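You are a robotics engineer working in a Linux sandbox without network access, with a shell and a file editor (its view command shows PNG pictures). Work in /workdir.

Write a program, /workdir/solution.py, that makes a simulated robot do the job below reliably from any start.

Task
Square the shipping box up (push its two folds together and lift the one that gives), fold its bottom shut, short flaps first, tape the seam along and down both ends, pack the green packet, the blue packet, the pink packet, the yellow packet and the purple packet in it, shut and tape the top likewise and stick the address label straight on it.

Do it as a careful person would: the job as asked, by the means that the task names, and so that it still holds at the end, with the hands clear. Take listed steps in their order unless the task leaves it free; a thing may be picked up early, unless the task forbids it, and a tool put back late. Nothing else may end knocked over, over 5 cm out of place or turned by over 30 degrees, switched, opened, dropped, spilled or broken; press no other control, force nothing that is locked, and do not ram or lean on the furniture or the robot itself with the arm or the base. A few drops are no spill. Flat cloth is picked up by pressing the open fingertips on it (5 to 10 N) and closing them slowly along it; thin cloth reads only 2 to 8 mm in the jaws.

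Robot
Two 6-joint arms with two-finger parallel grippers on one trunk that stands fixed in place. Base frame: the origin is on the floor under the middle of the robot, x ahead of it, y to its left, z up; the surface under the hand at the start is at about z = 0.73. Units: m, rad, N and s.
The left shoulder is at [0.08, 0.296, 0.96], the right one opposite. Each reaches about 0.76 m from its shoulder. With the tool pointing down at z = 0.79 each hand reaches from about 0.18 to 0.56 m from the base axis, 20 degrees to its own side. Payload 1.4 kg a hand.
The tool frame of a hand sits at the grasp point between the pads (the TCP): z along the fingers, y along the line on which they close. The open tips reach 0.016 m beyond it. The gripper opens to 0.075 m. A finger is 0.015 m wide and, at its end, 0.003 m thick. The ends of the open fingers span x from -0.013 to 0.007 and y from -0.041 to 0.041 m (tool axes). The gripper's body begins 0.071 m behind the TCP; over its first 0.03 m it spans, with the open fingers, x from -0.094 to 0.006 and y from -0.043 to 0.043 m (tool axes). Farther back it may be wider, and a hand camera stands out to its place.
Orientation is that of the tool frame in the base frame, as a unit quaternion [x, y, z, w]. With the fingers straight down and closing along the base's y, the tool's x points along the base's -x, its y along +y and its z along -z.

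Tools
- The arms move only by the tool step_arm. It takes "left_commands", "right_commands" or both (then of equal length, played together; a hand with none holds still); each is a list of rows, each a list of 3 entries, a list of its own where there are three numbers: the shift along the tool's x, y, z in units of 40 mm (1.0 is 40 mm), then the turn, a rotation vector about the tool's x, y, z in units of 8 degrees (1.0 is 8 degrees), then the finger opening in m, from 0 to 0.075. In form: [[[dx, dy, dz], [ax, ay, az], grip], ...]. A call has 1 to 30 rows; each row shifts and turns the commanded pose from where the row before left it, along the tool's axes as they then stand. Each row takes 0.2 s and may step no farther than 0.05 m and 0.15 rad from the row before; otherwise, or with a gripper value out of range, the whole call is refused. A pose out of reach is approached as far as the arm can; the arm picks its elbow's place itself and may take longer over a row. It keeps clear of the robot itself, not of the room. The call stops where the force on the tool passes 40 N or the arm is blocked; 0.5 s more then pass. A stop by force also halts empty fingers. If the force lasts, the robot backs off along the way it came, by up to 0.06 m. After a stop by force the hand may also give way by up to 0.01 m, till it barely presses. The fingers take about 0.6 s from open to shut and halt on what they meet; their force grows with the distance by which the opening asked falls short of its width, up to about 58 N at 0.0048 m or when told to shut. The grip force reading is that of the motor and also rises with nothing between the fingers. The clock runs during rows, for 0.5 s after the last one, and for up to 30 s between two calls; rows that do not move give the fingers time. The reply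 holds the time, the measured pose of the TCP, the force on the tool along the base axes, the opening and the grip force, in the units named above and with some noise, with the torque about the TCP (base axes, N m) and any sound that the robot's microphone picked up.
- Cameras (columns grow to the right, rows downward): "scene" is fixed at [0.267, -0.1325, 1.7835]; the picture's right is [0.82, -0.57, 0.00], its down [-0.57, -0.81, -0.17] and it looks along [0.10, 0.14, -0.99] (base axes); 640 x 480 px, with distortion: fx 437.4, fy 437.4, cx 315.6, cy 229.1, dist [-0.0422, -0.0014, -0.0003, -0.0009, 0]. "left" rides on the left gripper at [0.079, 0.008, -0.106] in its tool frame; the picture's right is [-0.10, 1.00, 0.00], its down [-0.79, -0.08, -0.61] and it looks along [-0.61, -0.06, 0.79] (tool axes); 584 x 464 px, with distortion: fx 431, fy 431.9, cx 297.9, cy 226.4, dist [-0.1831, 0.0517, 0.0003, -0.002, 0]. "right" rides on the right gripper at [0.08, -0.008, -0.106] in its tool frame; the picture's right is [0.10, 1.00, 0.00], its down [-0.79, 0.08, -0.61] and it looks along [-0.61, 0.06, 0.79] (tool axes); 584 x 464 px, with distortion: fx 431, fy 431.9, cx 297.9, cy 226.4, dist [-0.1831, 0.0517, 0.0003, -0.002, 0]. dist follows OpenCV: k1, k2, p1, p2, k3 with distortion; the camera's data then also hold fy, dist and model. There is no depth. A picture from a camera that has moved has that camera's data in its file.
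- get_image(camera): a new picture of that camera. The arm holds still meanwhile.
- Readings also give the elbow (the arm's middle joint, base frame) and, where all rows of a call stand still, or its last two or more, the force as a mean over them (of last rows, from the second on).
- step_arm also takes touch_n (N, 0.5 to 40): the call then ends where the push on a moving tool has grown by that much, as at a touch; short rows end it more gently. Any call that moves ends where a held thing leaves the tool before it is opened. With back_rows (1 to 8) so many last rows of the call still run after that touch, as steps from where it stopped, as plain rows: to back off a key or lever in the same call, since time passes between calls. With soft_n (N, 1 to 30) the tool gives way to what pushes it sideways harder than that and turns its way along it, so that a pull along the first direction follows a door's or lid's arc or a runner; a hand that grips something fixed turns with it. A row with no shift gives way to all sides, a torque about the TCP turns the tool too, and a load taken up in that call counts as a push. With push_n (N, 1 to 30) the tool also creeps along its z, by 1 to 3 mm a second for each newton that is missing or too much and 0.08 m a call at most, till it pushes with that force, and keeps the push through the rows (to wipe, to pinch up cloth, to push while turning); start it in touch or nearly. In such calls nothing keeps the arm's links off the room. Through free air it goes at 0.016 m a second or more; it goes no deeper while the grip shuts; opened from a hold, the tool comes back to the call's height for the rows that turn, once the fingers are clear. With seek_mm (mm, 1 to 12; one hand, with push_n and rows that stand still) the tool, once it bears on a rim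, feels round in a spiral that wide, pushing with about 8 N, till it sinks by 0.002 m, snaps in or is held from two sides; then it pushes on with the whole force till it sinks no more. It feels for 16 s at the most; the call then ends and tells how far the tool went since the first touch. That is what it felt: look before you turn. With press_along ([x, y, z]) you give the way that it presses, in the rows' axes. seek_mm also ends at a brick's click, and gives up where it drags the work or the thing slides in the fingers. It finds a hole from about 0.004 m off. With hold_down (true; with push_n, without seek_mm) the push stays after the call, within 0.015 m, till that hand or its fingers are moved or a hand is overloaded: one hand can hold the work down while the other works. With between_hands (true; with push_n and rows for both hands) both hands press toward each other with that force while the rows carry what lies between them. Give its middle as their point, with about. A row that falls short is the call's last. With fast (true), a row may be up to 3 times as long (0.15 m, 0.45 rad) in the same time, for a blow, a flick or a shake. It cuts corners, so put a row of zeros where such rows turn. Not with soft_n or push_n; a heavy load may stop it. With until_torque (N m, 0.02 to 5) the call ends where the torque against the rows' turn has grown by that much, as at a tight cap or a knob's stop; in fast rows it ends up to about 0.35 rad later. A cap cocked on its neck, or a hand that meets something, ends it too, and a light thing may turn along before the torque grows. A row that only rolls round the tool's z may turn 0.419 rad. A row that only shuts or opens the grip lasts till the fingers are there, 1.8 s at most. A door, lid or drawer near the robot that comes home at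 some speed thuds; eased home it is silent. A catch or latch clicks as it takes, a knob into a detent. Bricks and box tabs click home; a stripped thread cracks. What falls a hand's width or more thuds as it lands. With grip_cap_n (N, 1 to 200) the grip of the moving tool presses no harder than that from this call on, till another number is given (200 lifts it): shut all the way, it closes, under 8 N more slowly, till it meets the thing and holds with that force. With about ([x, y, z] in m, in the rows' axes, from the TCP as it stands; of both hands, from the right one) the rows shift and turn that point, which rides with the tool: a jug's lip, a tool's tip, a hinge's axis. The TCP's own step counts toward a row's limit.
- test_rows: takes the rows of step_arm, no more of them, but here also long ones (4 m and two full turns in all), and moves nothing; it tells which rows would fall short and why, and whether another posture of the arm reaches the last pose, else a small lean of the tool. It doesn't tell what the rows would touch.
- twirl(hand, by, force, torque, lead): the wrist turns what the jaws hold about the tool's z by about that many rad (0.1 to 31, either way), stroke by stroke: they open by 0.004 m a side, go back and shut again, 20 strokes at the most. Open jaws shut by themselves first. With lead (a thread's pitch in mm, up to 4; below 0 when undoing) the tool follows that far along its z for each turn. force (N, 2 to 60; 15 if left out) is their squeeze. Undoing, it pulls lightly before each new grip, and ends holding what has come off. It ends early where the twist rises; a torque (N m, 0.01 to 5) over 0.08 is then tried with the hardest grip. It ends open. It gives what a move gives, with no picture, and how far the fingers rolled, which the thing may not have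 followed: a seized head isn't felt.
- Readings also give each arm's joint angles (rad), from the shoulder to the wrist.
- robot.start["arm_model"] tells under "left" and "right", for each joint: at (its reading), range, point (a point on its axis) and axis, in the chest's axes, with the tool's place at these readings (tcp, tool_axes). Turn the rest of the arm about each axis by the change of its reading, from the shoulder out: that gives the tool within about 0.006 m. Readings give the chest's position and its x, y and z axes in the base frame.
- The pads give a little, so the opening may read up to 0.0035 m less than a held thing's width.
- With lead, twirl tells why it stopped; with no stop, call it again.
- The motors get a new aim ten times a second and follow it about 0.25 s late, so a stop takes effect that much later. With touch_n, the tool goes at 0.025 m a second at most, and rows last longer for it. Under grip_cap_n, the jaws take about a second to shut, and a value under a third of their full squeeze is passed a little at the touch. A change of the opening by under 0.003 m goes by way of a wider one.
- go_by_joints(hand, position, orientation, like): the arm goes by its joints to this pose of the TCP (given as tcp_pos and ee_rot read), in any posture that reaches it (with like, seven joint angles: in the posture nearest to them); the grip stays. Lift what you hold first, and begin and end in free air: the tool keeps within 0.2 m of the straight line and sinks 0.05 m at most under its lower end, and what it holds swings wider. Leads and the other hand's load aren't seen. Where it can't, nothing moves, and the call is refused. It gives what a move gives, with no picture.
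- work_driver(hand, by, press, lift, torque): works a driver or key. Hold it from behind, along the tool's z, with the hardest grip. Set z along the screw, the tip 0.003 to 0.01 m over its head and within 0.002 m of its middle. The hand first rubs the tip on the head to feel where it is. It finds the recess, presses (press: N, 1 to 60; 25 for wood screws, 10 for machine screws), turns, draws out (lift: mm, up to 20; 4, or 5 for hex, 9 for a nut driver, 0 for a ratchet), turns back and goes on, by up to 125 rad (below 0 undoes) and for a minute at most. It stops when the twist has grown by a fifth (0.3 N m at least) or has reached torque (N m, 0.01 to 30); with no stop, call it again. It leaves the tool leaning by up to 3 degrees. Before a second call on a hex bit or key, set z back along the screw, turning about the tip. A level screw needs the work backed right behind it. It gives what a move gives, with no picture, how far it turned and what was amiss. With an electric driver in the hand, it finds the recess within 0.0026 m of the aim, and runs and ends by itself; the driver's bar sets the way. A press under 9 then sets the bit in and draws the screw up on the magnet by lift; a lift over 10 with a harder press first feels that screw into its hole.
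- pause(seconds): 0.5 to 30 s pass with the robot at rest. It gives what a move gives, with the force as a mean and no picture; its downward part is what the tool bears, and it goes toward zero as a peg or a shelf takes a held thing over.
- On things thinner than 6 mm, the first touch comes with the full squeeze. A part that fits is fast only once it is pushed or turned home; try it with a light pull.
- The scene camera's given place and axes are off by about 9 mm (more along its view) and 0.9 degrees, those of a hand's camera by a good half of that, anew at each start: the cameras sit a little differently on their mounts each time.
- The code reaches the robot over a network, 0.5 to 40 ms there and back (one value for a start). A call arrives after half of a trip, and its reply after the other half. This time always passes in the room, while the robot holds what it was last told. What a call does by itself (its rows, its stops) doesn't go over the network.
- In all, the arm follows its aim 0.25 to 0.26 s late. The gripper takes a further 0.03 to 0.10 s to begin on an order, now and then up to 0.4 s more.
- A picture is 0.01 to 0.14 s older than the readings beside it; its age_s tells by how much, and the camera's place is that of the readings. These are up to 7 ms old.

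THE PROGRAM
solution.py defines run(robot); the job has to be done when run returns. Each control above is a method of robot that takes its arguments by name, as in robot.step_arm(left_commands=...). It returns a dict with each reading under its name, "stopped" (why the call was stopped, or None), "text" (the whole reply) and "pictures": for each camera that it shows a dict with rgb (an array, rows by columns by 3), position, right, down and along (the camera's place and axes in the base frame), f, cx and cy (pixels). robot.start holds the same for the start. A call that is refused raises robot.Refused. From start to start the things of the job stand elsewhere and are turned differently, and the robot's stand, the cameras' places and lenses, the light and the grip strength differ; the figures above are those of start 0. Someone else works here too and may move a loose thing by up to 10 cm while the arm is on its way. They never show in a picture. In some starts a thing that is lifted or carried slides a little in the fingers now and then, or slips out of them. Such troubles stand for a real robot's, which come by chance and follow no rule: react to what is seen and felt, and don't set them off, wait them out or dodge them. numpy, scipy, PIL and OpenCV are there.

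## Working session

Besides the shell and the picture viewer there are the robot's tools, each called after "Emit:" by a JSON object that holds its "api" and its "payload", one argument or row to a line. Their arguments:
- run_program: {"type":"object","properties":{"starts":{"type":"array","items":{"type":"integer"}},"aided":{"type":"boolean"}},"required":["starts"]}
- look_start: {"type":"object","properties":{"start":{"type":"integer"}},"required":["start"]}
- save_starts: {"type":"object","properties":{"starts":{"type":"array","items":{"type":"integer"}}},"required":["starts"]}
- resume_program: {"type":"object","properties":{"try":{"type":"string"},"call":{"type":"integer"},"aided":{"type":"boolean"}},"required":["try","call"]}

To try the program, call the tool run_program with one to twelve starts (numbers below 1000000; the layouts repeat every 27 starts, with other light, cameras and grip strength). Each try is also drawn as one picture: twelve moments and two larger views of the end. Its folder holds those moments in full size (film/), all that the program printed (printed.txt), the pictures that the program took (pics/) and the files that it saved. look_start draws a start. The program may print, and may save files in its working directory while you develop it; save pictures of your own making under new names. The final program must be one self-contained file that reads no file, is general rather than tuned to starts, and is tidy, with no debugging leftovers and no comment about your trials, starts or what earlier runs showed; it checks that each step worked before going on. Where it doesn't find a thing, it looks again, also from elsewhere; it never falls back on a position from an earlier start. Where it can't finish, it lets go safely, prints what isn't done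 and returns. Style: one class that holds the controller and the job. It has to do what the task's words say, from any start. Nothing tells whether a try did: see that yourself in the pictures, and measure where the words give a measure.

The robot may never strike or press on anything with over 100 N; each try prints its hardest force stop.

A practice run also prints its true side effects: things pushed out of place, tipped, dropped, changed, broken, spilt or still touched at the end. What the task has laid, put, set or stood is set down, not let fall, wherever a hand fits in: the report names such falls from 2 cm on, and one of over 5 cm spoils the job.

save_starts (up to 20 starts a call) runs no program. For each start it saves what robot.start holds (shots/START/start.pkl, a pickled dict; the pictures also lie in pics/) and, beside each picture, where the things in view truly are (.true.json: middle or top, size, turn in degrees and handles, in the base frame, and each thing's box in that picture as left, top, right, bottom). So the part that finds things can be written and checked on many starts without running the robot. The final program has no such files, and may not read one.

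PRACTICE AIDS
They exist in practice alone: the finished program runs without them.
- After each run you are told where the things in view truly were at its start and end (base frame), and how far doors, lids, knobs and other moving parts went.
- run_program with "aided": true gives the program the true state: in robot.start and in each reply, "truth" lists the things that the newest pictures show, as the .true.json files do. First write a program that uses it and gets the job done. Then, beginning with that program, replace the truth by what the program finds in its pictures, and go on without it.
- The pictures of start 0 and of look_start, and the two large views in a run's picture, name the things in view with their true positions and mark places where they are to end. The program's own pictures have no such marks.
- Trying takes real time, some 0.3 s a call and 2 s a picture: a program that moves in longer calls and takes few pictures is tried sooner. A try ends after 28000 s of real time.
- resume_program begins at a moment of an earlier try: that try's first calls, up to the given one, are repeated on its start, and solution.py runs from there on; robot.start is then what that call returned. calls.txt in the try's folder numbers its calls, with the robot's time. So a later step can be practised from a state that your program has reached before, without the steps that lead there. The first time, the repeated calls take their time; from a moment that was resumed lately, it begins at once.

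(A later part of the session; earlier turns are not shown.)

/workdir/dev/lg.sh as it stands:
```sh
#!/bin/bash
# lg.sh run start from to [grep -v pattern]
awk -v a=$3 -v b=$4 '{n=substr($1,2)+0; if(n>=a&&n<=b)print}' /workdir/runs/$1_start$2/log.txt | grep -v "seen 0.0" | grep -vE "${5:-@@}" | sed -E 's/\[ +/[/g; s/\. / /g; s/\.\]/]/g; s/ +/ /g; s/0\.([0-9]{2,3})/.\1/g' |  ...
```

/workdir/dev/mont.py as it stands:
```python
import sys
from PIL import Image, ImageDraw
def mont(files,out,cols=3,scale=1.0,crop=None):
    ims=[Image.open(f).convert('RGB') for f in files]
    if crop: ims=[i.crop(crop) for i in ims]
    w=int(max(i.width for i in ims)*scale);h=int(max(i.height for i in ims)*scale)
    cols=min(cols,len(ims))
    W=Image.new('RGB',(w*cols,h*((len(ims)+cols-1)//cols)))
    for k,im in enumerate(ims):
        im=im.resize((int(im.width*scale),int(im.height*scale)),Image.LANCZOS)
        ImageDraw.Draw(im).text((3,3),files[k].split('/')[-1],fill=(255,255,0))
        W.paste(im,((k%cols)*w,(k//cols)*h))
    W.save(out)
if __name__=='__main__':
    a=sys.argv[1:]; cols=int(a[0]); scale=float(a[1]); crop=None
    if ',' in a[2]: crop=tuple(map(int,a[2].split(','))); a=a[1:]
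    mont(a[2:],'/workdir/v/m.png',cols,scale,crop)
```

Emit:
{"api": "run_program", "payload": {
  "starts": [9,22,0,10,17,5],
  "aided": true
}}

```text
start 9: the program ran to its end; ended at 1926 s after 794 calls; force stops 0; side effects: none; picture: runs/055_start9/film.png
truly, at the start (base frame, m): shipping box middle [0.415, 0.185, 0.732], turned -90.0 degrees; green packet middle [0.61, 0.27, 0.746], turned -87.0 degrees; shipping box inside top [0.37, 0.185, 0.818], turned -90.0 degrees; blue packet middle [0.61, 0.15, 0.745], turned -92.0 degrees; pink packet middle [0.654, 0.033, 0.742], turned -7.0 degrees; yellow packet middle [0.651, -0.132, 0.744], turned -78.0 degrees; purple packet middle [0.391, -0.2, 0.742], turned 75.0 degrees; address label middle [0.48, -0.2, 0.805], turned -90.0 degrees; shipping box back bottom flap middle [0.321, 0.015, 0.742], turned to 0.0 degrees (shut 90.0, open 0.0); shipping box back wall middle [0.415, 0.015, 0.742], turned to 178.0 degrees (shut 90.0, open 0.0); shipping box left bottom flap middle [0.325, 0.22, 0.739], turned to 0.0 degrees (shut 90.0, open 0.0); shipping box back top flap middle [0.509, 0.015, 0.742], turned to 0.0 degrees (shut 90.0, open 0.0); label feeder middle [0.506, -0.2, 0.767], turned -90.0 degrees; shipping box front bottom flap middle [0.321, 0.185, 0.732], turned to 0.0 degrees (shut 90.0, open 0.0); shipping box left wall middle [0.415, 0.22, 0.739], turned to 2.0 degrees (shut 90.0, open 0.0); shipping box left top flap middle [0.505, 0.22, 0.739], turned to 0.0 degrees (shut 90.0, open 0.0)
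truly, at the end (base frame, m): shipping box middle [0.364, 0.18, 0.782], turned 34.0 degrees; address label middle [0.387, 0.135, 0.835], turned -57.0 degrees; shipping box front top flap middle [0.388, 0.144, 0.833], turned to 90.2 degrees (shut 90.0, open 0.0); red tape gun middle [0.477, 0.41, 0.759], turned 10.0 degrees; shipping box right top flap middle [0.48, 0.152, 0.828], turned to 90.9 degrees (shut 90.0, open 0.0); shipping box left top flap middle [0.348, 0.066, 0.829], turned to 90.0 degrees (shut 90.0, open 0.0); label feeder middle [0.506, -0.2, 0.767], turned -90.0 degrees; shipping box back top flap middle [0.439, 0.073, 0.833], turned to 90.1 degrees (shut 90.0, open 0.0); shipping box right wall middle [0.515, 0.176, 0.782], turned to 89.0 degrees (shut 90.0, open 0.0)
truly, parts that move: shipping box back bottom flap turns from 90 (shut) to 0 (open) degrees: 0 at the start, -1.5 to 90.3 on the way, 90 at the end; shipping box back wall turns from 90 (shut) to 0 (open) degrees: 178 at the start, 45 to 178 on the way, 91 at the end; shipping box left bottom flap turns from 90 (shut) to 0 (open) degrees: 0 at the start, 0 to 149.9 on the way, 89.7 at the end; shipping box back top flap turns from 90 (shut) to 0 (open) degrees: 0 at the start, -0.4 to 90.3 on the way, 90.1 at the end; shipping box front bottom flap turns from 90 (shut) to 0 (open) degrees: 0 at the start, -1.5 to 90.3 on the way, 90 at the end; shipping box left wall turns from 90 (shut) to 0 (open) degrees: 2 at the start, 2 to 135 on the way, 89 at the end; shipping box left top flap turns from 90 (shut) to 0 (open) degrees: 0 at the start, -0.2 to 147.7 on the way, 90 at the end; shipping box front top flap turns from 90 (shut) to 0 (open) degrees: 0 at the start, -1.8 to 90.3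 on the way, 90.2 at the end
sealing the bottom: not where it was: box
sealing the bottom: not where it was: box
packing the blue packet: the blue packet isn't in sight
packing the blue packet: the blue packet isn't in sight
packing the pink packet: the pink packet isn't in sight
packing the pink packet: the pink packet isn't in sight
packing the pink packet: the pink packet isn't in sight
packing the pink packet: the pink packet isn't in sight
packing the pink packet: the pink packet isn't in sight
packing the yellow packet: not where it was: yellow
packing the purple packet: the fingers have missed the purple packet
packing the purple packet: there is no room to get at the purple packet
putting the gun back: not where it was: label
The box is packed, taped and labelled.

start 22: the program ran to its end; ended at 925 s after 442 calls; force stops 0; side effects: none; picture: runs/055_start22/film.png
truly, at the start (base frame, m): shipping box middle [0.411, 0.156, 0.732], turned -83.0 degrees; green packet middle [0.679, 0.279, 0.746], turned -82.0 degrees; shipping box inside top [0.367, 0.151, 0.818], turned -83.0 degrees; blue packet middle [0.686, 0.167, 0.745], turned -100.0 degrees; pink packet middle [0.671, 0.071, 0.742], turned -2.0 degrees; yellow packet middle [0.703, -0.078, 0.744], turned 161.0 degrees; purple packet middle [0.421, -0.203, 0.742], turned -27.0 degrees; address label middle [0.523, -0.191, 0.805], turned -96.0 degrees; shipping box left bottom flap middle [0.318, 0.18, 0.739], turned to 0.0 degrees (shut 90.0, open 0.0); shipping box front bottom flap middle [0.318, 0.145, 0.732], turned to 0.0 degrees (shut 90.0, open 0.0); shipping box left wall middle [0.407, 0.191, 0.739], turned to 2.0 degrees (shut 90.0, open 0.0); red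 rag middle [0.555, -0.638, 0.747]; shipping box back bottom flap middle [0.339, -0.024, 0.742], turned to 0.0 degrees (shut 90.0, open 0.0); shipping box left top flap middle [0.496, 0.202, 0.739], turned to 0.0 degrees (shut 90.0, open 0.0); shipping box back wall middle [0.432, -0.012, 0.742], turned to 178.0 degrees (shut 90.0, open 0.0); shipping box front top flap middle [0.505, 0.168, 0.732], turned to 0.0 degrees (shut 90.0, open 0.0)
truly, at the end (base frame, m): shipping box middle [0.359, 0.251, 0.866], turned -147.0 degrees; green packet middle [0.679, 0.279, 0.746], turned -82.0 degrees; shipping box inside top [0.407, 0.179, 0.911], turned -147.0 degrees; blue packet middle [0.686, 0.167, 0.745], turned -100.0 degrees; pink packet middle [0.671, 0.071, 0.742], turned -2.0 degrees; yellow packet middle [0.703, -0.078, 0.744], turned 161.0 degrees; purple packet middle [0.421, -0.203, 0.742], turned -27.0 degrees; address label middle [0.523, -0.191, 0.805], turned -96.0 degrees; shipping box front bottom flap middle [0.383, 0.215, 0.917], turned to 90.3 degrees (shut 90.0, open 0.0); small tub middle [0.09, 0.648, 1.0], turned 90.0 degrees; shipping box left bottom flap middle [0.47, 0.221, 0.913], turned to 90.0 degrees (shut 90.0, open 0.0); shipping box right bottom flap middle [0.34, 0.133, 0.913], turned to 90.0 degrees (shut 90.0, open 0.0); shipping box back bottom flap middle [0.427, 0.14, 0.917], turned to 90.2 degrees (shut 90.0, open 0.0); shipping box front top flap middle [0.359, 0.251, 0.773], turned to 0.1 degrees (shut 90.0, open 0.0); shipping box left wall middle [0.507, 0.244, 0.866], turned to 88.4 degrees (shut 90.0, open 0.0); shipping box right wall middle [0.303, 0.11, 0.866], turned to 88.4 degrees (shut 90.0, open 0.0)
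truly, parts that move: shipping box left bottom flap turns from 90 (shut) to 0 (open) degrees: 0 at the start, 0 to 148 on the way, 90 at the end; shipping box front bottom flap turns from 90 (shut) to 0 (open) degrees: 0 at the start, -0.4 to 90.3 on the way, 90.3 at the end; shipping box left wall turns from 90 (shut) to 0 (open) degrees: 2 at the start, 2 to 135 on the way, 88.4 at the end; shipping box back bottom flap turns from 90 (shut) to 0 (open) degrees: 0 at the start, 0 to 90.3 on the way, 90.2 at the end; shipping box left top flap turns from 90 (shut) to 0 (open) degrees: 0 at the start, 0 to 0 on the way, -0 at the end; shipping box back wall turns from 90 (shut) to 0 (open) degrees: 178 at the start, 45 to 178 on the way, 91.6 at the end; shipping box front top flap turns from 90 (shut) to 0 (open) degrees: 0 at the start, -1.1 to 1.5 on the way, 0.1 at the end; shipping box back top flap turns from 90 (shut) to 0 (open) degrees: 0 at the start, 0 to 3 on the way, 1.1 at the end
sealing the bottom: the roller didn't get onto the box
sealing the bottom: not where it was: gun
sealing the bottom: a pose is out of the left arm's reach
sealing the bottom: the tape doesn't take
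sealing the bottom: a pose is out of the left arm's reach
sealing the bottom: a pose is out of the left arm's reach
Not done: sealing the bottom, laying the tape gun down, turning the box over, packing the green packet, packing the blue packet, packing the pink packet, packing the yellow packet, packing the purple packet, sealing the top, laying the tape gun down, sticking the label

start 0: the program ran to its end; ended at 1113 s after 472 calls; force stops 0; side effects: none; picture: runs/055_start0/film.png
truly, at the start (base frame, m): shipping box middle [0.424, 0.229, 0.732], turned -87.0 degrees; green packet middle [0.629, 0.3, 0.746], turned 128.0 degrees; shipping box inside top [0.38, 0.227, 0.818], turned -87.0 degrees; blue packet middle [0.65, 0.19, 0.745], turned -1.0 degrees; pink packet middle [0.623, 0.09, 0.742], turned -56.0 degrees; yellow packet middle [0.648, -0.028, 0.744], turned 73.0 degrees; purple packet middle [0.332, -0.142, 0.742], turned -152.0 degrees; address label middle [0.465, -0.124, 0.805], turned -85.0 degrees; shipping box left bottom flap middle [0.333, 0.26, 0.739], turned to 0.0 degrees (shut 90.0, open 0.0); red rag middle [0.505, -0.588, 0.747]; shipping box front bottom flap middle [0.331, 0.224, 0.732], turned to 0.0 degrees (shut 90.0, open 0.0); shipping box left wall middle [0.423, 0.264, 0.739], turned to 2.0 degrees (shut 90.0, open 0.0); shipping box back bottom flap middle [0.339, 0.055, 0.742], turned to 0.0 degrees (shut 90.0, open 0.0); shipping box left top flap middle [0.512, 0.269, 0.739], turned to 0.0 degrees (shut 90.0, open 0.0); shipping box front top flap middle [0.518, 0.234, 0.732], turned to 0.0 degrees (shut 90.0, open 0.0); shipping box back wall middle [0.433, 0.059, 0.742], turned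 to 178.0 degrees (shut 90.0, open 0.0)
truly, at the end (base frame, m): shipping box middle [0.255, 0.101, 0.782], turned 76.0 degrees; green packet middle [0.285, 0.098, 0.752], turned 75.0 degrees; shipping box inside top [0.339, 0.079, 0.738], turned 76.0 degrees; blue packet middle [0.65, 0.19, 0.745], turned -1.0 degrees; pink packet middle [0.623, 0.09, 0.742], turned -56.0 degrees; yellow packet middle [0.648, -0.028, 0.744], turned 73.0 degrees; purple packet middle [0.332, -0.142, 0.742], turned -152.0 degrees; address label middle [0.465, -0.124, 0.805], turned -85.0 degrees; shipping box right top flap middle [0.37, 0.199, 0.872], turned to -0.0 degrees (shut 90.0, open 0.0); shipping box front top flap middle [0.254, 0.101, 0.876], turned to -1.2 degrees (shut 90.0, open 0.0); shipping box right wall middle [0.37, 0.199, 0.782], turned to 88.6 degrees (shut 90.0, open 0.0); tub's lid middle [0.04, 0.698, 1.048], turned 90.0 degrees; small tub middle [0.04, 0.698, 1.0], turned 90.0 degrees; red tape gun middle [0.456, 0.5, 0.759], turned 10.0 degrees; shipping box back top flap middle [0.423, 0.061, 0.876], turned to 1.3 degrees (shut 90.0, open 0.0); shipping box right bottom flap middle [0.36, 0.157, 0.735], turned to 89.8 degrees (shut 90.0, open 0.0)
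truly, parts that move: shipping box left bottom flap turns from 90 (shut) to 0 (open) degrees: 0 at the start, 0 to 146.8 on the way, 89.8 at the end; shipping box front bottom flap turns from 90 (shut) to 0 (open) degrees: 0 at the start, -1.5 to 90.3 on the way, 90.1 at the end; shipping box left wall turns from 90 (shut) to 0 (open) degrees: 2 at the start, 2 to 135 on the way, 88.6 at the end; shipping box back bottom flap turns from 90 (shut) to 0 (open) degrees: 0 at the start, -1.5 to 90.3 on the way, 90 at the end; shipping box left top flap turns from 90 (shut) to 0 (open) degrees: 0 at the start, 0 to 0 on the way, 0 at the end; shipping box front top flap turns from 90 (shut) to 0 (open) degrees: 0 at the start, -1.5 to 3.4 on the way, -1.2 at the end; shipping box back wall turns from 90 (shut) to 0 (open) degrees: 178 at the start, 45 to 178 on the way, 91.4 at the end; shipping box back top flap turns from 90 (shut) to 0 (open) degrees: 0 at the start, -0.6 to 1.5 on the way, 1.3 at the end
packing the green packet: the green packet isn't in sight
packing the green packet: the green packet isn't in sight
packing the green packet: the green packet isn't in sight
packing the green packet: the green packet isn't in sight
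packing the green packet: the green packet isn't in sight
packing the green packet: the green packet isn't in sight
Not done: packing the green packet, packing the blue packet, packing the pink packet, packing the yellow packet, packing the purple packet, sealing the top, laying the tape gun down, sticking the label

start 10: the program ran to its end; ended at 518 s after 177 calls; force stops 0; side effects: none; picture: runs/055_start10/film.png
truly, at the start (base frame, m): shipping box middle [0.448, 0.154, 0.732], turned -89.0 degrees; green packet middle [0.727, 0.265, 0.746], turned 171.0 degrees; shipping box inside top [0.403, 0.153, 0.818], turned -89.0 degrees; blue packet middle [0.646, 0.144, 0.745], turned 86.0 degrees; pink packet middle [0.761, -0.199, 0.742], turned 50.0 degrees; yellow packet middle [0.658, -0.013, 0.744], turned -122.0 degrees; purple packet middle [0.479, -0.19, 0.742], turned -159.0 degrees; address label middle [0.579, -0.197, 0.805], turned -87.0 degrees; shipping box left bottom flap middle [0.357, 0.187, 0.739], turned to 0.0 degrees (shut 90.0, open 0.0); shipping box front bottom flap middle [0.354, 0.152, 0.732], turned to 0.0 degrees (shut 90.0, open 0.0); shipping box left wall middle [0.447, 0.189, 0.739], turned to 2.0 degrees (shut 90.0, open 0.0); shipping box left top flap middle [0.537, 0.19, 0.739], turned to 0.0 degrees (shut 90.0, open 0.0); shipping box front top flap middle [0.542, 0.155, 0.732], turned to 0.0 degrees (shut 90.0, open 0.0); shipping box back bottom flap middle [0.357, -0.018, 0.742], turned to 0.0 degrees (shut 90.0, open 0.0); shipping box back wall middle [0.451, -0.016, 0.742], turned to 178.0 degrees (shut 90.0, open 0.0); shipping box right bottom flap middle [0.362, -0.053, 0.735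], turned to -0.0 degrees (shut 90.0, open 0.0)
truly, at the end (base frame, m): shipping box middle [0.406, 0.197, 0.866], turned -160.0 degrees; green packet middle [0.727, 0.265, 0.746], turned 171.0 degrees; shipping box inside top [0.436, 0.116, 0.911], turned -160.0 degrees; blue packet middle [0.646, 0.144, 0.745], turned 86.0 degrees; pink packet middle [0.761, -0.199, 0.742], turned 50.0 degrees; yellow packet middle [0.658, -0.013, 0.744], turned -122.0 degrees; purple packet middle [0.479, -0.19, 0.742], turned -159.0 degrees; address label middle [0.579, -0.197, 0.805], turned -87.0 degrees; shipping box front bottom flap middle [0.418, 0.165, 0.943], turned to 53.4 degrees (shut 90.0, open 0.0); shipping box right bottom flap middle [0.362, 0.088, 0.915], turned to 87.8 degrees (shut 90.0, open 0.0); shipping box front top flap middle [0.406, 0.196, 0.773], turned to 1.3 degrees (shut 90.0, open 0.0); shipping box left bottom flap middle [0.509, 0.143, 0.914], turned to 89.1 degrees (shut 90.0, open 0.0); shipping box right wall middle [0.321, 0.074, 0.866], turned to 89.5 degrees (shut 90.0, open 0.0); shipping box back bottom flap middle [0.453, 0.066, 0.944], turned to 52.3 degrees (shut 90.0, open 0.0); shipping box left wall middle [0.55, 0.158, 0.866], turned to 89.5 degrees (shut 90.0, open 0.0); red tape gun middle [0.523, 0.448, 0.759], turned 6.0 degrees
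truly, parts that move: shipping box left bottom flap turns from 90 (shut) to 0 (open) degrees: 0 at the start, 0 to 147 on the way, 89.1 at the end; shipping box front bottom flap turns from 90 (shut) to 0 (open) degrees: 0 at the start, -1.5 to 90.3 on the way, 53.4 at the end; shipping box left wall turns from 90 (shut) to 0 (open) degrees: 2 at the start, 2 to 135 on the way, 89.5 at the end; shipping box left top flap turns from 90 (shut) to 0 (open) degrees: 0 at the start, 0 to 1.3 on the way, 1.1 at the end; shipping box front top flap turns from 90 (shut) to 0 (open) degrees: 0 at the start, -0.9 to 2.8 on the way, 1.3 at the end; shipping box back bottom flap turns from 90 (shut) to 0 (open) degrees: 0 at the start, -1.5 to 90.3 on the way, 52.3 at the end; shipping box back wall turns from 90 (shut) to 0 (open) degrees: 178 at the start, 45 to 178 on the way, 90.5 at the end; shipping box right bottom flap turns from 90 (shut) to 0 (open) degrees: -0 at the start, -0 to 142.3 on the way, 87.8 at the end
sealing the bottom: not where it was: box
sealing the bottom: stopped in row 14 (left hand): the arm was blocked; the commanded pose is now the measured one
sealing the bottom: the long flaps don't shut
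sealing the bottom: the long flaps don't shut
sealing the bottom: no free way for the left arm
sealing the bottom: no free way for the left arm
Not done: sealing the bottom, laying the tape gun down, turning the box over, packing the green packet, packing the blue packet, packing the pink packet, packing the yellow packet, packing the purple packet, sealing the top, laying the tape gun down, sticking the label

start 17: the program ran to its end; ended at 1431 s after 614 calls; force stops 0; side effects: none; picture: runs/055_start17/film.png
truly, at the start (base frame, m): shipping box middle [0.467, 0.214, 0.732], turned -103.0 degrees; green packet middle [0.677, 0.261, 0.746], turned 17.0 degrees; shipping box inside top [0.424, 0.224, 0.818], turned -103.0 degrees; blue packet middle [0.694, 0.149, 0.745], turned -117.0 degrees; pink packet middle [0.646, 0.041, 0.742], turned -80.0 degrees; yellow packet middle [0.668, -0.068, 0.744], turned -148.0 degrees; purple packet middle [0.394, -0.186, 0.742], turned 33.0 degrees; address label middle [0.507, -0.175, 0.805], turned -81.0 degrees; shipping box left bottom flap middle [0.387, 0.268, 0.739], turned to 0.0 degrees (shut 90.0, open 0.0); shipping box front bottom flap middle [0.376, 0.234, 0.732], turned to 0.0 degrees (shut 90.0, open 0.0); shipping box left wall middle [0.475, 0.248, 0.739], turned to 2.0 degrees (shut 90.0, open 0.0); shipping box back bottom flap middle [0.338, 0.069, 0.742], turned to 0.0 degrees (shut 90.0, open 0.0); red rag middle [0.555, -0.638, 0.747]; shipping box right bottom flap middle [0.335, 0.034, 0.735], turned to -0.0 degrees (shut 90.0, open 0.0); shipping box back wall middle [0.43, 0.048, 0.742], turned to 178.0 degrees (shut 90.0, open 0.0); shipping box left top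 flap middle [0.563, 0.229, 0.739], turned to 0.0 degrees (shut 90.0, open 0.0)
truly, at the end (base frame, m): shipping box middle [0.276, 0.107, 0.782], turned 78.0 degrees; green packet middle [0.311, 0.123, 0.752], turned -107.0 degrees; shipping box inside top [0.361, 0.089, 0.738], turned 78.0 degrees; blue packet middle [0.694, 0.149, 0.745], turned -117.0 degrees; pink packet middle [0.646, 0.041, 0.742], turned -80.0 degrees; yellow packet middle [0.668, -0.068, 0.744], turned -148.0 degrees; purple packet middle [0.394, -0.186, 0.742], turned 33.0 degrees; address label middle [0.507, -0.175, 0.805], turned -81.0 degrees; shipping box right top flap middle [0.387, 0.211, 0.872], turned to 0.3 degrees (shut 90.0, open 0.0); small tub middle [0.09, 0.648, 1.0], turned 90.0 degrees; shipping box front top flap middle [0.276, 0.107, 0.876], turned to 0.2 degrees (shut 90.0, open 0.0); shipping box right wall middle [0.388, 0.211, 0.782], turned to 87.7 degrees (shut 90.0, open 0.0); shipping box back top flap middle [0.446, 0.077, 0.876], turned to 1.4 degrees (shut 90.0, open 0.0); shipping box right bottom flap middle [0.38, 0.169, 0.736], turned to 89.9 degrees (shut 90.0, open 0.0); shipping box left top flap middle [0.336, -0.027, 0.872], turned to 0.0 degrees (shut 90.0, open 0.0)
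truly, parts that move: shipping box left bottom flap turns from 90 (shut) to 0 (open) degrees: 0 at the start, 0 to 149.6 on the way, 89.9 at the end; shipping box front bottom flap turns from 90 (shut) to 0 (open) degrees: 0 at the start, -1.5 to 90.3 on the way, 90.1 at the end; shipping box left wall turns from 90 (shut) to 0 (open) degrees: 2 at the start, 2 to 135 on the way, 87.7 at the end; shipping box back bottom flap turns from 90 (shut) to 0 (open) degrees: 0 at the start, -1.4 to 90.3 on the way, 90.1 at the end; shipping box right bottom flap turns from 90 (shut) to 0 (open) degrees: -0 at the start, -0 to 147.4 on the way, 89.9 at the end; shipping box back wall turns from 90 (shut) to 0 (open) degrees: 178 at the start, 45 to 178 on the way, 92.3 at the end; shipping box left top flap turns from 90 (shut) to 0 (open) degrees: 0 at the start, 0 to 0 on the way, 0 at the end; shipping box front top flap turns from 90 (shut) to 0 (open) degrees: 0 at the start, -0.1 to 1.3 on the way, 0.2 at the end
sealing the bottom: the tape doesn't take
sealing the bottom: the tape has a gap
sealing the bottom: stopped in row 30 (left hand): the arm was blocked; the commanded pose is now the measured one
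sealing the bottom: stopped in row 30 (left hand): the arm was blocked; the commanded pose is now the measured one
packing the green packet: not where it was: green
packing the green packet: the green packet isn't in sight
packing the green packet: the green packet isn't in sight
packing the green packet: the green packet isn't in sight
packing the green packet: the green packet isn't in sight
packing the green packet: the green packet isn't in sight
Not done: packing the green packet, packing the blue packet, packing the pink packet, packing the yellow packet, packing the purple packet, sealing the top, laying the tape gun down, sticking the label

start 5: the program ran to its end; ended at 408 s after 188 calls; force stops 0; side effects: none; picture: runs/055_start5/film.png
truly, at the start (base frame, m): shipping box middle [0.365, 0.284, 0.732], turned -92.0 degrees; green packet middle [0.569, 0.377, 0.746], turned -91.0 degrees; shipping box inside top [0.32, 0.285, 0.818], turned -92.0 degrees; blue packet middle [0.578, 0.259, 0.745], turned -104.0 degrees; pink packet middle [0.561, 0.163, 0.742], turned 22.0 degrees; yellow packet middle [0.583, 0.02, 0.744], turned -36.0 degrees; purple packet middle [0.284, -0.057, 0.742], turned 39.0 degrees; address label middle [0.413, -0.098, 0.805], turned -90.0 degrees; shipping box back bottom flap middle [0.266, 0.117, 0.742], turned to 0.0 degrees (shut 90.0, open 0.0); shipping box back wall middle [0.36, 0.114, 0.742], turned to 178.0 degrees (shut 90.0, open 0.0); label feeder middle [0.439, -0.098, 0.767], turned -90.0 degrees; shipping box left bottom flap middle [0.276, 0.322, 0.739], turned to 0.0 degrees (shut 90.0, open 0.0); shipping box back top flap middle [0.454, 0.111, 0.742], turned to 0.0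 degrees (shut 90.0, open 0.0); shipping box front bottom flap middle [0.271, 0.287, 0.732], turned to 0.0 degrees (shut 90.0, open 0.0); shipping box left wall middle [0.366, 0.319, 0.739], turned to 2.0 degrees (shut 90.0, open 0.0); shipping box left top flap middle [0.456, 0.316, 0.739], turned to 0.0 degrees (shut 90.0, open 0.0)
truly, at the end (base frame, m): shipping box middle [0.379, 0.369, 0.732], turned -93.0 degrees; green packet middle [0.569, 0.377, 0.746], turned -91.0 degrees; shipping box inside top [0.335, 0.372, 0.818], turned -93.0 degrees; blue packet middle [0.578, 0.259, 0.745], turned -104.0 degrees; pink packet middle [0.561, 0.163, 0.742], turned 22.0 degrees; yellow packet middle [0.583, 0.02, 0.744], turned -36.0 degrees; purple packet middle [0.284, -0.057, 0.742], turned 39.0 degrees; address label middle [0.413, -0.098, 0.805], turned -90.0 degrees; shipping box left bottom flap middle [0.292, 0.409, 0.739], turned to 0.3 degrees (shut 90.0, open 0.0); shipping box front bottom flap middle [0.286, 0.375, 0.732], turned to 0.1 degrees (shut 90.0, open 0.0); shipping box left wall middle [0.381, 0.404, 0.739], turned to 2.3 degrees (shut 90.0, open 0.0); shipping box back bottom flap middle [0.275, 0.205, 0.742], turned to 0.3 degrees (shut 90.0, open 0.0); shipping box left top flap middle [0.471, 0.399, 0.739], turned to 0.3 degrees (shut 90.0, open 0.0); shipping box back wall middle [0.369, 0.199, 0.742], turned to 177.7 degrees (shut 90.0, open 0.0); shipping box front top flap middle [0.473, 0.363, 0.732], turned to 0.0 degrees (shut 90.0, open 0.0); red rag middle [0.455, -0.538, 0.747]
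truly, parts that move: shipping box back bottom flap turns from 90 (shut) to 0 (open) degrees: 0 at the start, 0 to 0.3 on the way, 0.3 at the end; shipping box back wall turns from 90 (shut) to 0 (open) degrees: 178 at the start, 162.8 to 178 on the way, 177.7 at the end; shipping box left bottom flap turns from 90 (shut) to 0 (open) degrees: 0 at the start, 0 to 0.3 on the way, 0.3 at the end; shipping box back top flap turns from 90 (shut) to 0 (open) degrees: 0 at the start, 0 to 0.3 on the way, 0.3 at the end; shipping box front bottom flap turns from 90 (shut) to 0 (open) degrees: 0 at the start, 0 to 0.1 on the way, 0.1 at the end; shipping box left wall turns from 90 (shut) to 0 (open) degrees: 2 at the start, 2 to 17.2 on the way, 2.3 at the end; shipping box left top flap turns from 90 (shut) to 0 (open) degrees: 0 at the start, 0 to 0.4 on the way, 0.3 at the end; shipping box front top flap turns from 90 (shut) to 0 (open) degrees: 0 at the start, 0 to 0.1 on the way, 0 at the end
squaring the box: stopped in row 9 (right hand): the arm was blocked; the commanded pose is now the measured one
squaring the box: stopped in row 9 (right hand): the arm was blocked; the commanded pose is now the measured one
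squaring the box: stopped in row 9 (right hand): the arm was blocked; the commanded pose is now the measured one
squaring the box: stopped in row 9 (right hand): the arm was blocked; the commanded pose is now the measured one
squaring the box: stopped in row 9 (right hand): the arm was blocked; the commanded pose is now the measured one
squaring the box: stopped in row 9 (right hand): the arm was blocked; the commanded pose is now the measured one
Not done: squaring the box, sealing the bottom, laying the tape gun down, turning the box over, packing the green packet, packing the blue packet, packing the pink packet, packing the yellow packet, packing the purple packet, sealing the top, laying the tape gun down, sticking the label
```

```bash
cd /workdir; for s in 9 22 0 10 17 5; do echo "== $s"; grep -E "STEP|SETBACK|END" runs/055_start$s/log.txt | cut -c1-150 | sed 's/wrapped//'; done
```

```text
== 9
#0 STEP 0 finding the things t=0 cpu=0
#40 STEP 1 squaring the box t=54 cpu=21
#83 STEP 2 sealing the bottom t=180 cpu=44
#93 SETBACK not where it was: box confirm < approach < approach < steer < bring_box < seal
#116 SETBACK not where it was: box confirm < approach < approach < take_gun < seal
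#188 STEP 3 laying the tape gun down t=442 cpu=126
#203 STEP 4 turning the box over t=481 cpu=127
#218 STEP 5 packing the green packet t=522 cpu=136
#265 STEP 6 packing the blue packet t=639 cpu=164
#305 SETBACK the blue packet isn't in sight take_stock < take_stock < pack
#361 SETBACK the blue packet isn't in sight take_stock < take_stock < pack
#397 STEP 7 packing the pink packet t=973 cpu=255
#437 SETBACK the pink packet isn't in sight take_stock < take_stock < pack
#467 SETBACK the pink packet isn't in sight take_stock < take_stock < pack
#497 SETBACK the pink packet isn't in sight take_stock < take_stock < pack
#527 SETBACK the pink packet isn't in sight take_stock < take_stock < pack
#557 SETBACK the pink packet isn't in sight take_stock < take_stock < pack
#579 STEP 8 packing the yellow packet t=1359 cpu=338
#584 SETBACK not where it was: yellow confirm < approach < approach < drag < fetch < pack
#618 STEP 9 packing the purple packet t=1459 cpu=373
#624 SETBACK the fingers have missed the purple packet grasp < fetch < pack
#659 SETBACK there is no room to get at the purple packet approach < approach < grasp < fetch < pack
#678 STEP 10 sealing the top t=1620 cpu=422
#724 STEP 11 laying the tape gun down t=1779 cpu=462
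#739 STEP 12 sticking the label t=1823 cpu=464
#770 STEP 13 putting the gun back t=1891 cpu=471
#774 SETBACK not where it was: label confirm < approach < approach < take_gun < return_gun
#794 STEP 14 clearing the hands t=1926 cpu=477
#794 END t=1926 cpu=477
== 22
#0 STEP 0 finding the things t=0 cpu=0
#40 STEP 1 squaring the box t=53 cpu=25
#83 STEP 2 sealing the bottom t=190 cpu=54
#127 SETBACK the roller didn't get onto the box tape_seam < seal
#150 SETBACK not where it was: gun confirm < approach < approach < take_gun < seal
#210 SETBACK a pose is out of the left arm's reach posture < move < roll_tape < roll_tape < tape_seam < seal
#261 SETBACK the tape doesn't take tape_seam < seal
#334 SETBACK a pose is out of the left arm's reach posture < move < roll_tape < roll_tape < tape_seam < seal
#408 SETBACK a pose is out of the left arm's reach posture < move < roll_tape < roll_tape < tape_seam < seal
#426 STEP 3 putting the gun back t=900 cpu=166
#442 STEP 4 clearing the hands t=925 cpu=172
#442 END t=925 cpu=172
== 0
#0 STEP 0 finding the things t=0 cpu=0
#40 STEP 1 squaring the box t=53 cpu=25
#93 STEP 2 sealing the bottom t=213 cpu=59
#175 STEP 3 laying the tape gun down t=401 cpu=107
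#190 STEP 4 turning the box over t=440 cpu=108
#205 STEP 5 packing the green packet t=488 cpu=123
#254 SETBACK the green packet isn't in sight take_stock < take_stock < pack
#281 SETBACK the green packet isn't in sight take_stock < take_stock < pack
#321 SETBACK the green packet isn't in sight take_stock < take_stock < pack
#351 SETBACK the green packet isn't in sight take_stock < take_stock < pack
#403 SETBACK the green packet isn't in sight take_stock < take_stock < pack
#451 SETBACK the green packet isn't in sight take_stock < take_stock < pack
#455 STEP 6 putting the gun back t=1087 cpu=291
#472 STEP 7 clearing the hands t=1113 cpu=299
#472 END t=1113 cpu=299
== 10
#0 STEP 0 finding the things t=0 cpu=0
#40 STEP 1 squaring the box t=52 cpu=24
#83 STEP 2 sealing the bottom t=190 cpu=53
#87 SETBACK not where it was: box confirm < approach < approach < fold_short < seal
#122 SETBACK stopped in row 14 (left hand): the arm was blocked; the commanded pose is now the measured one send < swing < travel < tape_seam < seal
#141 SETBACK the long flaps don't shut fold_long < seal
#152 SETBACK the long flaps don't shut fold_long < seal
#161 STEP 3 putting the gun back t=492 cpu=177
#177 STEP 4 clearing the hands t=518 cpu=185
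#177 END t=518 cpu=185
== 17
#0 STEP 0 finding the things t=0 cpu=0
#40 STEP 1 squaring the box t=53 cpu=22
#86 STEP 2 sealing the bottom t=195 cpu=51
#134 SETBACK the tape doesn't take tape_seam < seal
#213 SETBACK the tape has a gap tape_seam < seal
#246 SETBACK stopped in row 30 (left hand): the arm was blocked; the commanded pose is now the measured one send < swing < travel < tape_seam < seal
#281 SETBACK stopped in row 30 (left hand): the arm was blocked; the commanded pose is now the measured one send < swing < travel < tape_seam < seal
#368 STEP 3 laying the tape gun down t=806 cpu=156
#383 STEP 4 turning the box over t=844 cpu=157
#404 STEP 5 packing the green packet t=909 cpu=174
#417 SETBACK not where it was: green confirm < approach < approach < grasp < fetch < pack
#461 SETBACK the green packet isn't in sight take_stock < take_stock < pack
#491 SETBACK the green packet isn't in sight take_stock < take_stock < pack
#521 SETBACK the green packet isn't in sight take_stock < take_stock < pack
#551 SETBACK the green packet isn't in sight take_stock < take_stock < pack
#595 SETBACK the green packet isn't in sight take_stock < take_stock < pack
#599 STEP 6 putting the gun back t=1402 cpu=316
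#613 STEP 7 clearing the hands t=1426 cpu=325
#614 END t=1431 cpu=325
== 5
#0 STEP 0 finding the things t=0 cpu=0
#40 STEP 1 squaring the box t=55 cpu=26
#81 SETBACK stopped in row 9 (right hand): the arm was blocked; the commanded pose is now the measured one send < move < move_both < pop_open < open_b
#97 SETBACK stopped in row 9 (right hand): the arm was blocked; the commanded pose is now the measured one send < move < move_both < pop_open < open_b
#113 SETBACK stopped in row 9 (right hand): the arm was blocked; the commanded pose is now the measured one send < move < move_both < pop_open < open_
#129 SETBACK stopped in row 9 (right hand): the arm was blocked; the commanded pose is now the measured one send < move < move_both < pop_open < open_
#145 SETBACK stopped in row 9 (right hand): the arm was blocked; the commanded pose is now the measured one send < move < move_both < pop_open < open_
#161 SETBACK stopped in row 9 (right hand): the arm was blocked; the commanded pose is now the measured one send < move < move_both < pop_open < open_
#168 STEP 2 putting the gun back t=371 cpu=95
#188 STEP 3 clearing the hands t=408 cpu=108
#188 END t=408 cpu=108
```

View /workdir/runs/055_start9/film.png

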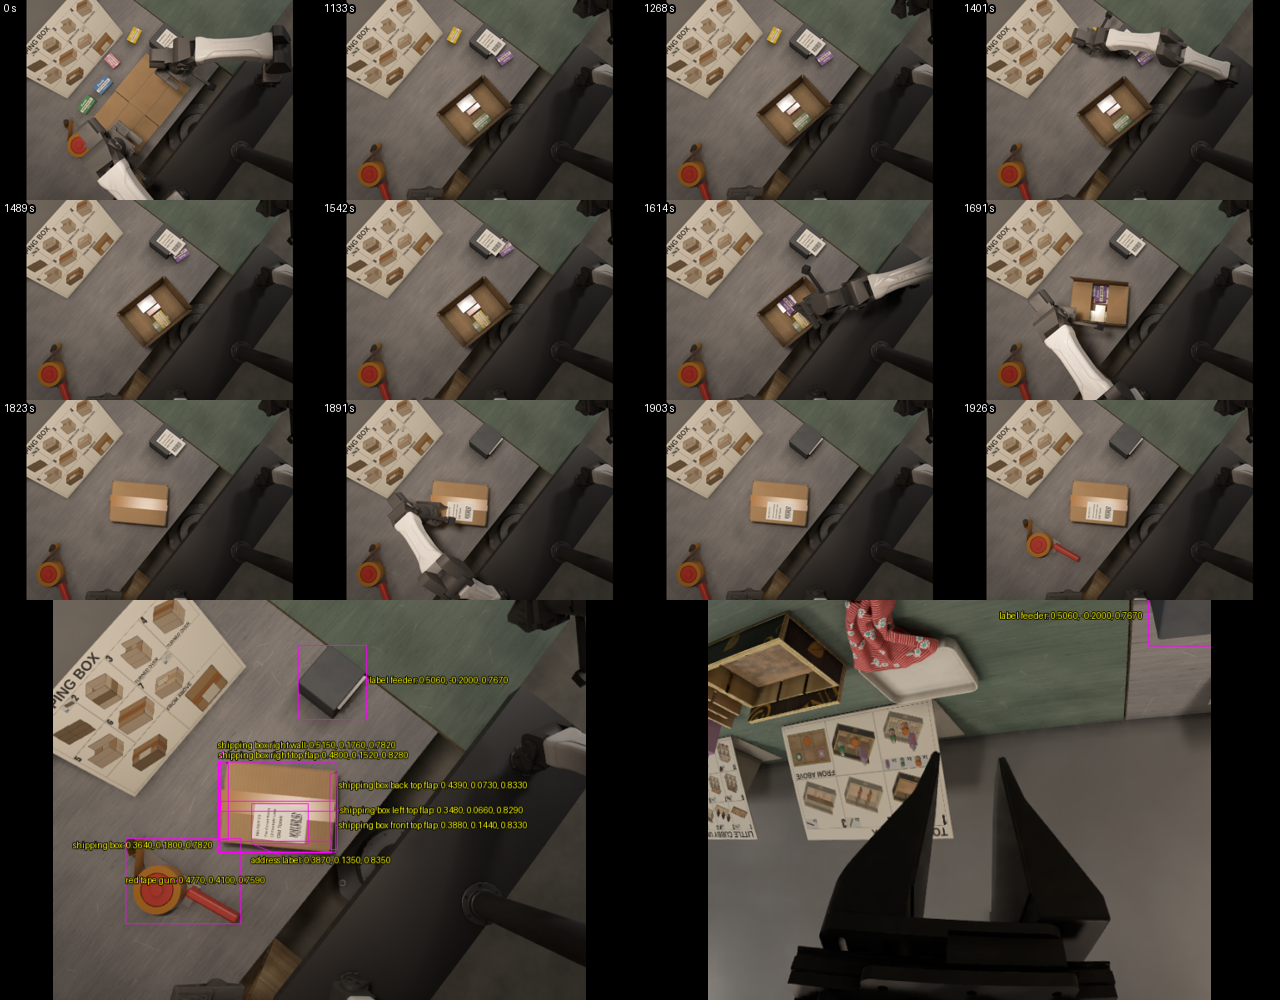

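```bash
cd /workdir; W=200 dev/lg.sh 055 0 205 232 "see box|travel"; echo; W=200 dev/lg.sh 055 17 412 440 "see box|travel"
```

```text
#205 T box [.384 .106 .783] d[2 2 0] rot[-0 0 -0] skew 89 0 -0 0 1
#205 STEP 5 packing the green packet t=488 cpu=123
#206 T box [.384 .106 .783] d[2 2 0] rot[-0 0 -0] skew 89 0 -0 0 1
#206 SPOT bring_box 1.00 [.348 .092 8.084] room 1.07 {'right': 1.0, 'left': 1.0} 0.6s
#206 APPROACH steer box left 1.00 [-.04 2.08]
#208 see gun 1 .01 no merit 1.80 seen .45 off [-0 -3 0] 
#209 steer 499.9 |l [.378 .196 .913] e[-2 -3 -1] 0.5d F[0 0 1] g39.4/0 
#209 T box [.384 .106 .783] d[36 14 0] rot[-0 0 -55] skew 89 0 -0 0 1
#210 steer 501.4 |l [.378 .196 .913] e[-2 -4 -1] 0.4d F[-0 1 1] g2.5/58 
#210 T box [.385 .104 .783] d[37 12 0] rot[-0 0 -55] skew 89 0 -0 0 1
#211 steer 504.6 |l [.266 .142 .913] e[-3 -4 -1] 1.3d F[1 2 4] g2.5/58 
#211 T box [.345 .092 .782] d[-3 -0 0] rot[-0 0 -1] skew 89 0 -0 0 1
#212 steer 505.9 |l [.266 .142 .913] e[-3 -4 -1] 0.4d F[0 2 4] g39.8/0 
#212 T box [.345 .092 .782] d[-3 -0 0] rot[-0 -0 -1] skew 89 0 -0 1 1
#213 steer 507.0 |l [.268 .142 .96 ] e[-1 -4 1] 0.3d F[0 1 3] g39.8/0 
#213 T box [.345 .092 .782] d[-3 -0 0] rot[0 -0 -1] skew 89 0 -0 1 1
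#214 T box [.345 .092 .782] d[4 -0 0] rot[0 -0 -2] skew 89 0 -0 1 1
#215 APPROACH grasp green left .91 [23.34 .74 1.4 ]
#218 see green 2 .01 SURE merit 2.32 seen .95 off [2 2 0] err [1 1 0] -0
#219 grasp 524.4 |l [.614 .321 .76 ] e[-3 -1 -2] 0.5d F[0 0 -0] g71.5/0 
#219 T box [.345 .092 .782] d[4 -0 -0] rot[0 -0 -2] skew 89 0 -0 1 1
#220 grasp 526.9 |l [.614 .32 .754] e[-3 -1 -8] 0.5d F[-1 0 1] g50.0/17 
#220 T box [.345 .092 .782] d[4 -0 -0] rot[0 -0 -2] skew 89 0 -0 1 1
#221 grasp 528.0 |l [.615 .32 .806] e[-2 -1 -0] 0.3d F[-1 0 -0] g50.0/18 
#221 T box [.345 .092 .782] d[4 -0 -0] rot[0 -0 -2] skew 89 0 -0 1 1 green in hand [2 -4 10] yaw 130 tilt 0
#223 set_down 534.1 |l [.331 .094 .817] e[-3 -0 -3] 0.7d F[0 0 0] g50.0/18 
#223 T box [.345 .092 .783] d[4 -0 0] rot[0 -0 -2] skew 89 0 -0 1 1 green in hand [2 2 7] yaw 80 tilt 22 gr[2 12 73] -1/22
#224 set_down 536.1 |l [.331 .092 .771] e[-2 -1 -3] 0.6d F[1 0 -1] g50.1/7 
#224 T box [.345 .092 .782] d[4 -0 0] rot[0 -0 -2] skew 89 0 -0 1 1 green in hand [1 1 7] yaw 81 tilt 22 gr[-0 12 27] -0/22
#225 set_down 537.2 |l [.332 .092 .771] e[-2 -1 -3] 0.5d F[0 0 -0] g57.6/0 
#225 T box [.345 .092 .783] d[4 -0 0] rot[0 -0 -2] skew 89 0 -0 1 1 gr[4 12 15] -1/3
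#226 shove 539.3 |l [.37 .085 .802] e[1 -2 2] 0.2d F[1 0 -2] g0.0/41 
#226 T box [.345 .092 .782] d[4 -0 0] rot[0 -0 -2] skew 89 0 -0 1 1 gr[4 12 15] -1/3
#227 shove 541.3 |l [.355 .085 .772] e[7 -6 3] 2.3d F[-1 1 -1] g74.7/0 
#227 T box [.345 .091 .783] d[4 -0 0] rot[0 0 -2] skew 89 0 -0 1 2 gr[5 55 15] -3/3
#228 fetch 543.6 |l [.335 .101 .986] e[-2 1 1] 0.3d F[-0 -0 0] g58.1/0 
#228 T box [.345 .092 .782] d[4 -0 -0] rot[0 -0 -2] skew 89 0 -0 1 2 gr[5 58 15] -2/3
#231 see green 1 .01 no merit -.25 seen .74 off [-22 7 0] err [-27 2 1] 2

#412 steer 930.0 |l [.268 .125 .958] e[1 1 -1] 0.2d F[-0 0 1] g39.7/0 
#412 T box [.349 .096 .782] d[-1 6 0] rot[-0 0 -1] skew 88 0 0 0 0
#413 T box [.349 .096 .782] d[3 5 0] rot[-0 0 -2] skew 88 0 0 0 0
#414 APPROACH grasp green left .86 [33.23 8.05 .11]
#417 see green 2 .01 no merit 1.18 seen .63 off [-0 0 0] err [-1 1 -0] 1
#417 see green 2 0.5 no merit 1.14 seen .76 off [12 10 0] err [11 10 -0] -6
#417 SETBACK not where it was: green confirm < approach < approach < grasp < fetch < pack
#418 recover 946.8 |l [.67 .27 .81] e[5 1 1] 1.0d F[-0 0 0] g74.5/0 |r [.262 -.401 1.069] e[-1 -1 -1] 0.4d F[-0 0 0] g20.0/0 
#418 T box [.349 .096 .782] d[3 5 0] rot[0 -0 -2] skew 88 0 0 0 0
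#419 recover 947.9 |l [.651 .265 .846] e[-2 1 -4] 0.6d F[-1 -0 1] g74.5/0 
#419 T box [.349 .096 .782] d[3 5 0] rot[0 -0 -2] skew 88 0 0 0 0
#422 T box [.349 .096 .782] d[2 1 0] rot[0 -0 -0] skew 88 0 0 0 0
#422 APPROACH grasp green left .90 [32.11 -1 -.06]
#425 see green 2 .01 SURE merit 2.06 seen .74 off [-0 -1 0] err [-1 -1 -0] -0
#426 grasp 964.5 |l [.658 .269 .758] e[-1 1 -3] 0.5d F[0 -0 -0] g74.5/0 
#426 T box [.349 .096 .782] d[2 1 0] rot[0 -0 -0] skew 88 0 0 0 0
#427 grasp 966.8 |l [.659 .268 .757] e[-1 -0 -4] 0.4d F[0 -0 0] g49.7/19 
#427 T box [.349 .096 .782] d[2 1 0] rot[0 -0 -0] skew 88 0 0 0 0
#428 grasp 967.9 |l [.655 .269 .793] e[-4 1 -12] 1.7d F[-0 -0 3] g49.7/19 
#428 T box [.349 .096 .782] d[2 1 0] rot[0 -0 -0] skew 88 0 0 0 0 green in hand [3 3 14] yaw 17 tilt 1
#430 set_down 974.9 |l [.337 .111 .823] e[-1 0 -4] 0.6d F[-0 0 2] g49.7/19 
#430 T box [.349 .096 .782] d[2 1 0] rot[0 0 -0] skew 88 0 0 0 0 green in hand [7 1 13] yaw -102 tilt 31 gr[20 14 73] -2/31
#431 set_down 976.9 |l [.335 0.1 .781] e[-1 2 -1] 0.6d F[0 -0 0] g50.0/6 
#431 T box [.349 .096 .782] d[2 0 0] rot[0 -0 -0] skew 88 0 0 0 0 green in hand [6 2 13] yaw -102 tilt 31 gr[7 13 31] -2/31
#432 set_down 978.2 |l [.335 .101 .78 ] e[-1 3 -2] 0.7d F[0 -0 1] g58.2/0 
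#432 T box [.349 .096 .782] d[2 1 0] rot[0 -0 -0] skew 88 0 0 0 0 gr[13 13 15] -2/3
#433 shove 980.2 |l [.379 .091 0.8 ] e[2 1 0] 0.2d F[-0 -0 0] g0.0/38 
#433 T box [.349 .096 .783] d[2 1 0] rot[0 0 -0] skew 88 0 0 0 0 gr[13 13 15] -2/3
#434 shove 982.6 |l [.37 .087 .776] e[16 -8 7] 3.4d F[-1 0 -0] g75.0/0 the left forearm leant on something, up to 6 N
#434 T box [.352 .097 .783] d[4 2 0] rot[0 0 -2] skew 88 0 0 0 1 gr[16 41 15] -14/3
#435 fetch 985.1 |l [.348 .16 .985] e[2 0 -0] 0.4d F[0 -0 1] g57.9/0 
#435 T box [.352 .098 .782] d[4 2 0] rot[0 -0 -2] skew 88 0 0 0 2 gr[21 56 15] -7/4
#436 see green 1 .01 no merit -.16 seen .65 off [-22 25 0] err [-32 3 1] 8
#438 see green 1 .01 no merit 1.08 seen 1.00 off [10 19 0] err [1 -3 1] 2
#438 see green 1 0.5 no merit 1.11 seen .96 off [11 22 0] err [1 -0 -6] 1
```

```bash
cd /workdir; W=200 dev/lg.sh 055 0 229 254 "see box|travel|T box"; ls runs/055_start0/v02[2-5]* | tr '\n' ' '; python3 dev/mont.py 3 0.8 runs/055_start0/v0231_scene.png $(ls runs/055_start0/v02[3-4]*_left.png | head -1) $(ls runs/055_start0/v02[3-4]*_right.png | head -1) runs/055_start17/v0438_scene.png runs/055_start17/v0417_left.png $(ls runs/055_start9/v04[2-3]*_left.png | head -1)
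```

```text
#231 see green 1 .01 no merit -.25 seen .74 off [-22 7 0] err [-27 2 1] 2
#238 see green 2 .01 no merit .93 seen .29 off [6 3 0] err [1 -2 1] 1
#238 see green 2 0.5 no merit .92 seen .31 off [5 7 0] err [-0 2 -6] -0
#242 see green 2 .01 no merit 1.03 seen .70 off [3 1 0] err [-2 -4 1] 0
#242 see green 2 0.5 no merit 1.18 seen .70 off [5 1 0] err [-1 -4 -6] 0
#254 see green 2 .01 no merit .77 seen .16 off [-21 21 0] err [-26 16 1] -0
#254 see green 2 0.5 no merit .42 seen .16 off [-21 24 0] err [-26 19 -6] -4
#254 SETBACK the green packet isn't in sight take_stock < take_stock < pack
runs/055_start0/v0229_scene.png runs/055_start0/v0231_scene.png runs/055_start0/v0232_scene.png runs/055_start0/v0234_left.png runs/055_start0/v0235_scene.png runs/055_start0/v0238_right.png runs/055_start0/v0239_scene.png runs/055_start0/v0242_left.png runs/055_start0/v0243_scene.png runs/055_start0/v0246_right.png runs/055_start0/v0247_scene.png runs/055_start0/v0250_left.png runs/055_start0/v0251_scene.png runs/055_start0/v0254_right.png runs/055_start0/v0259_scene.png 
```

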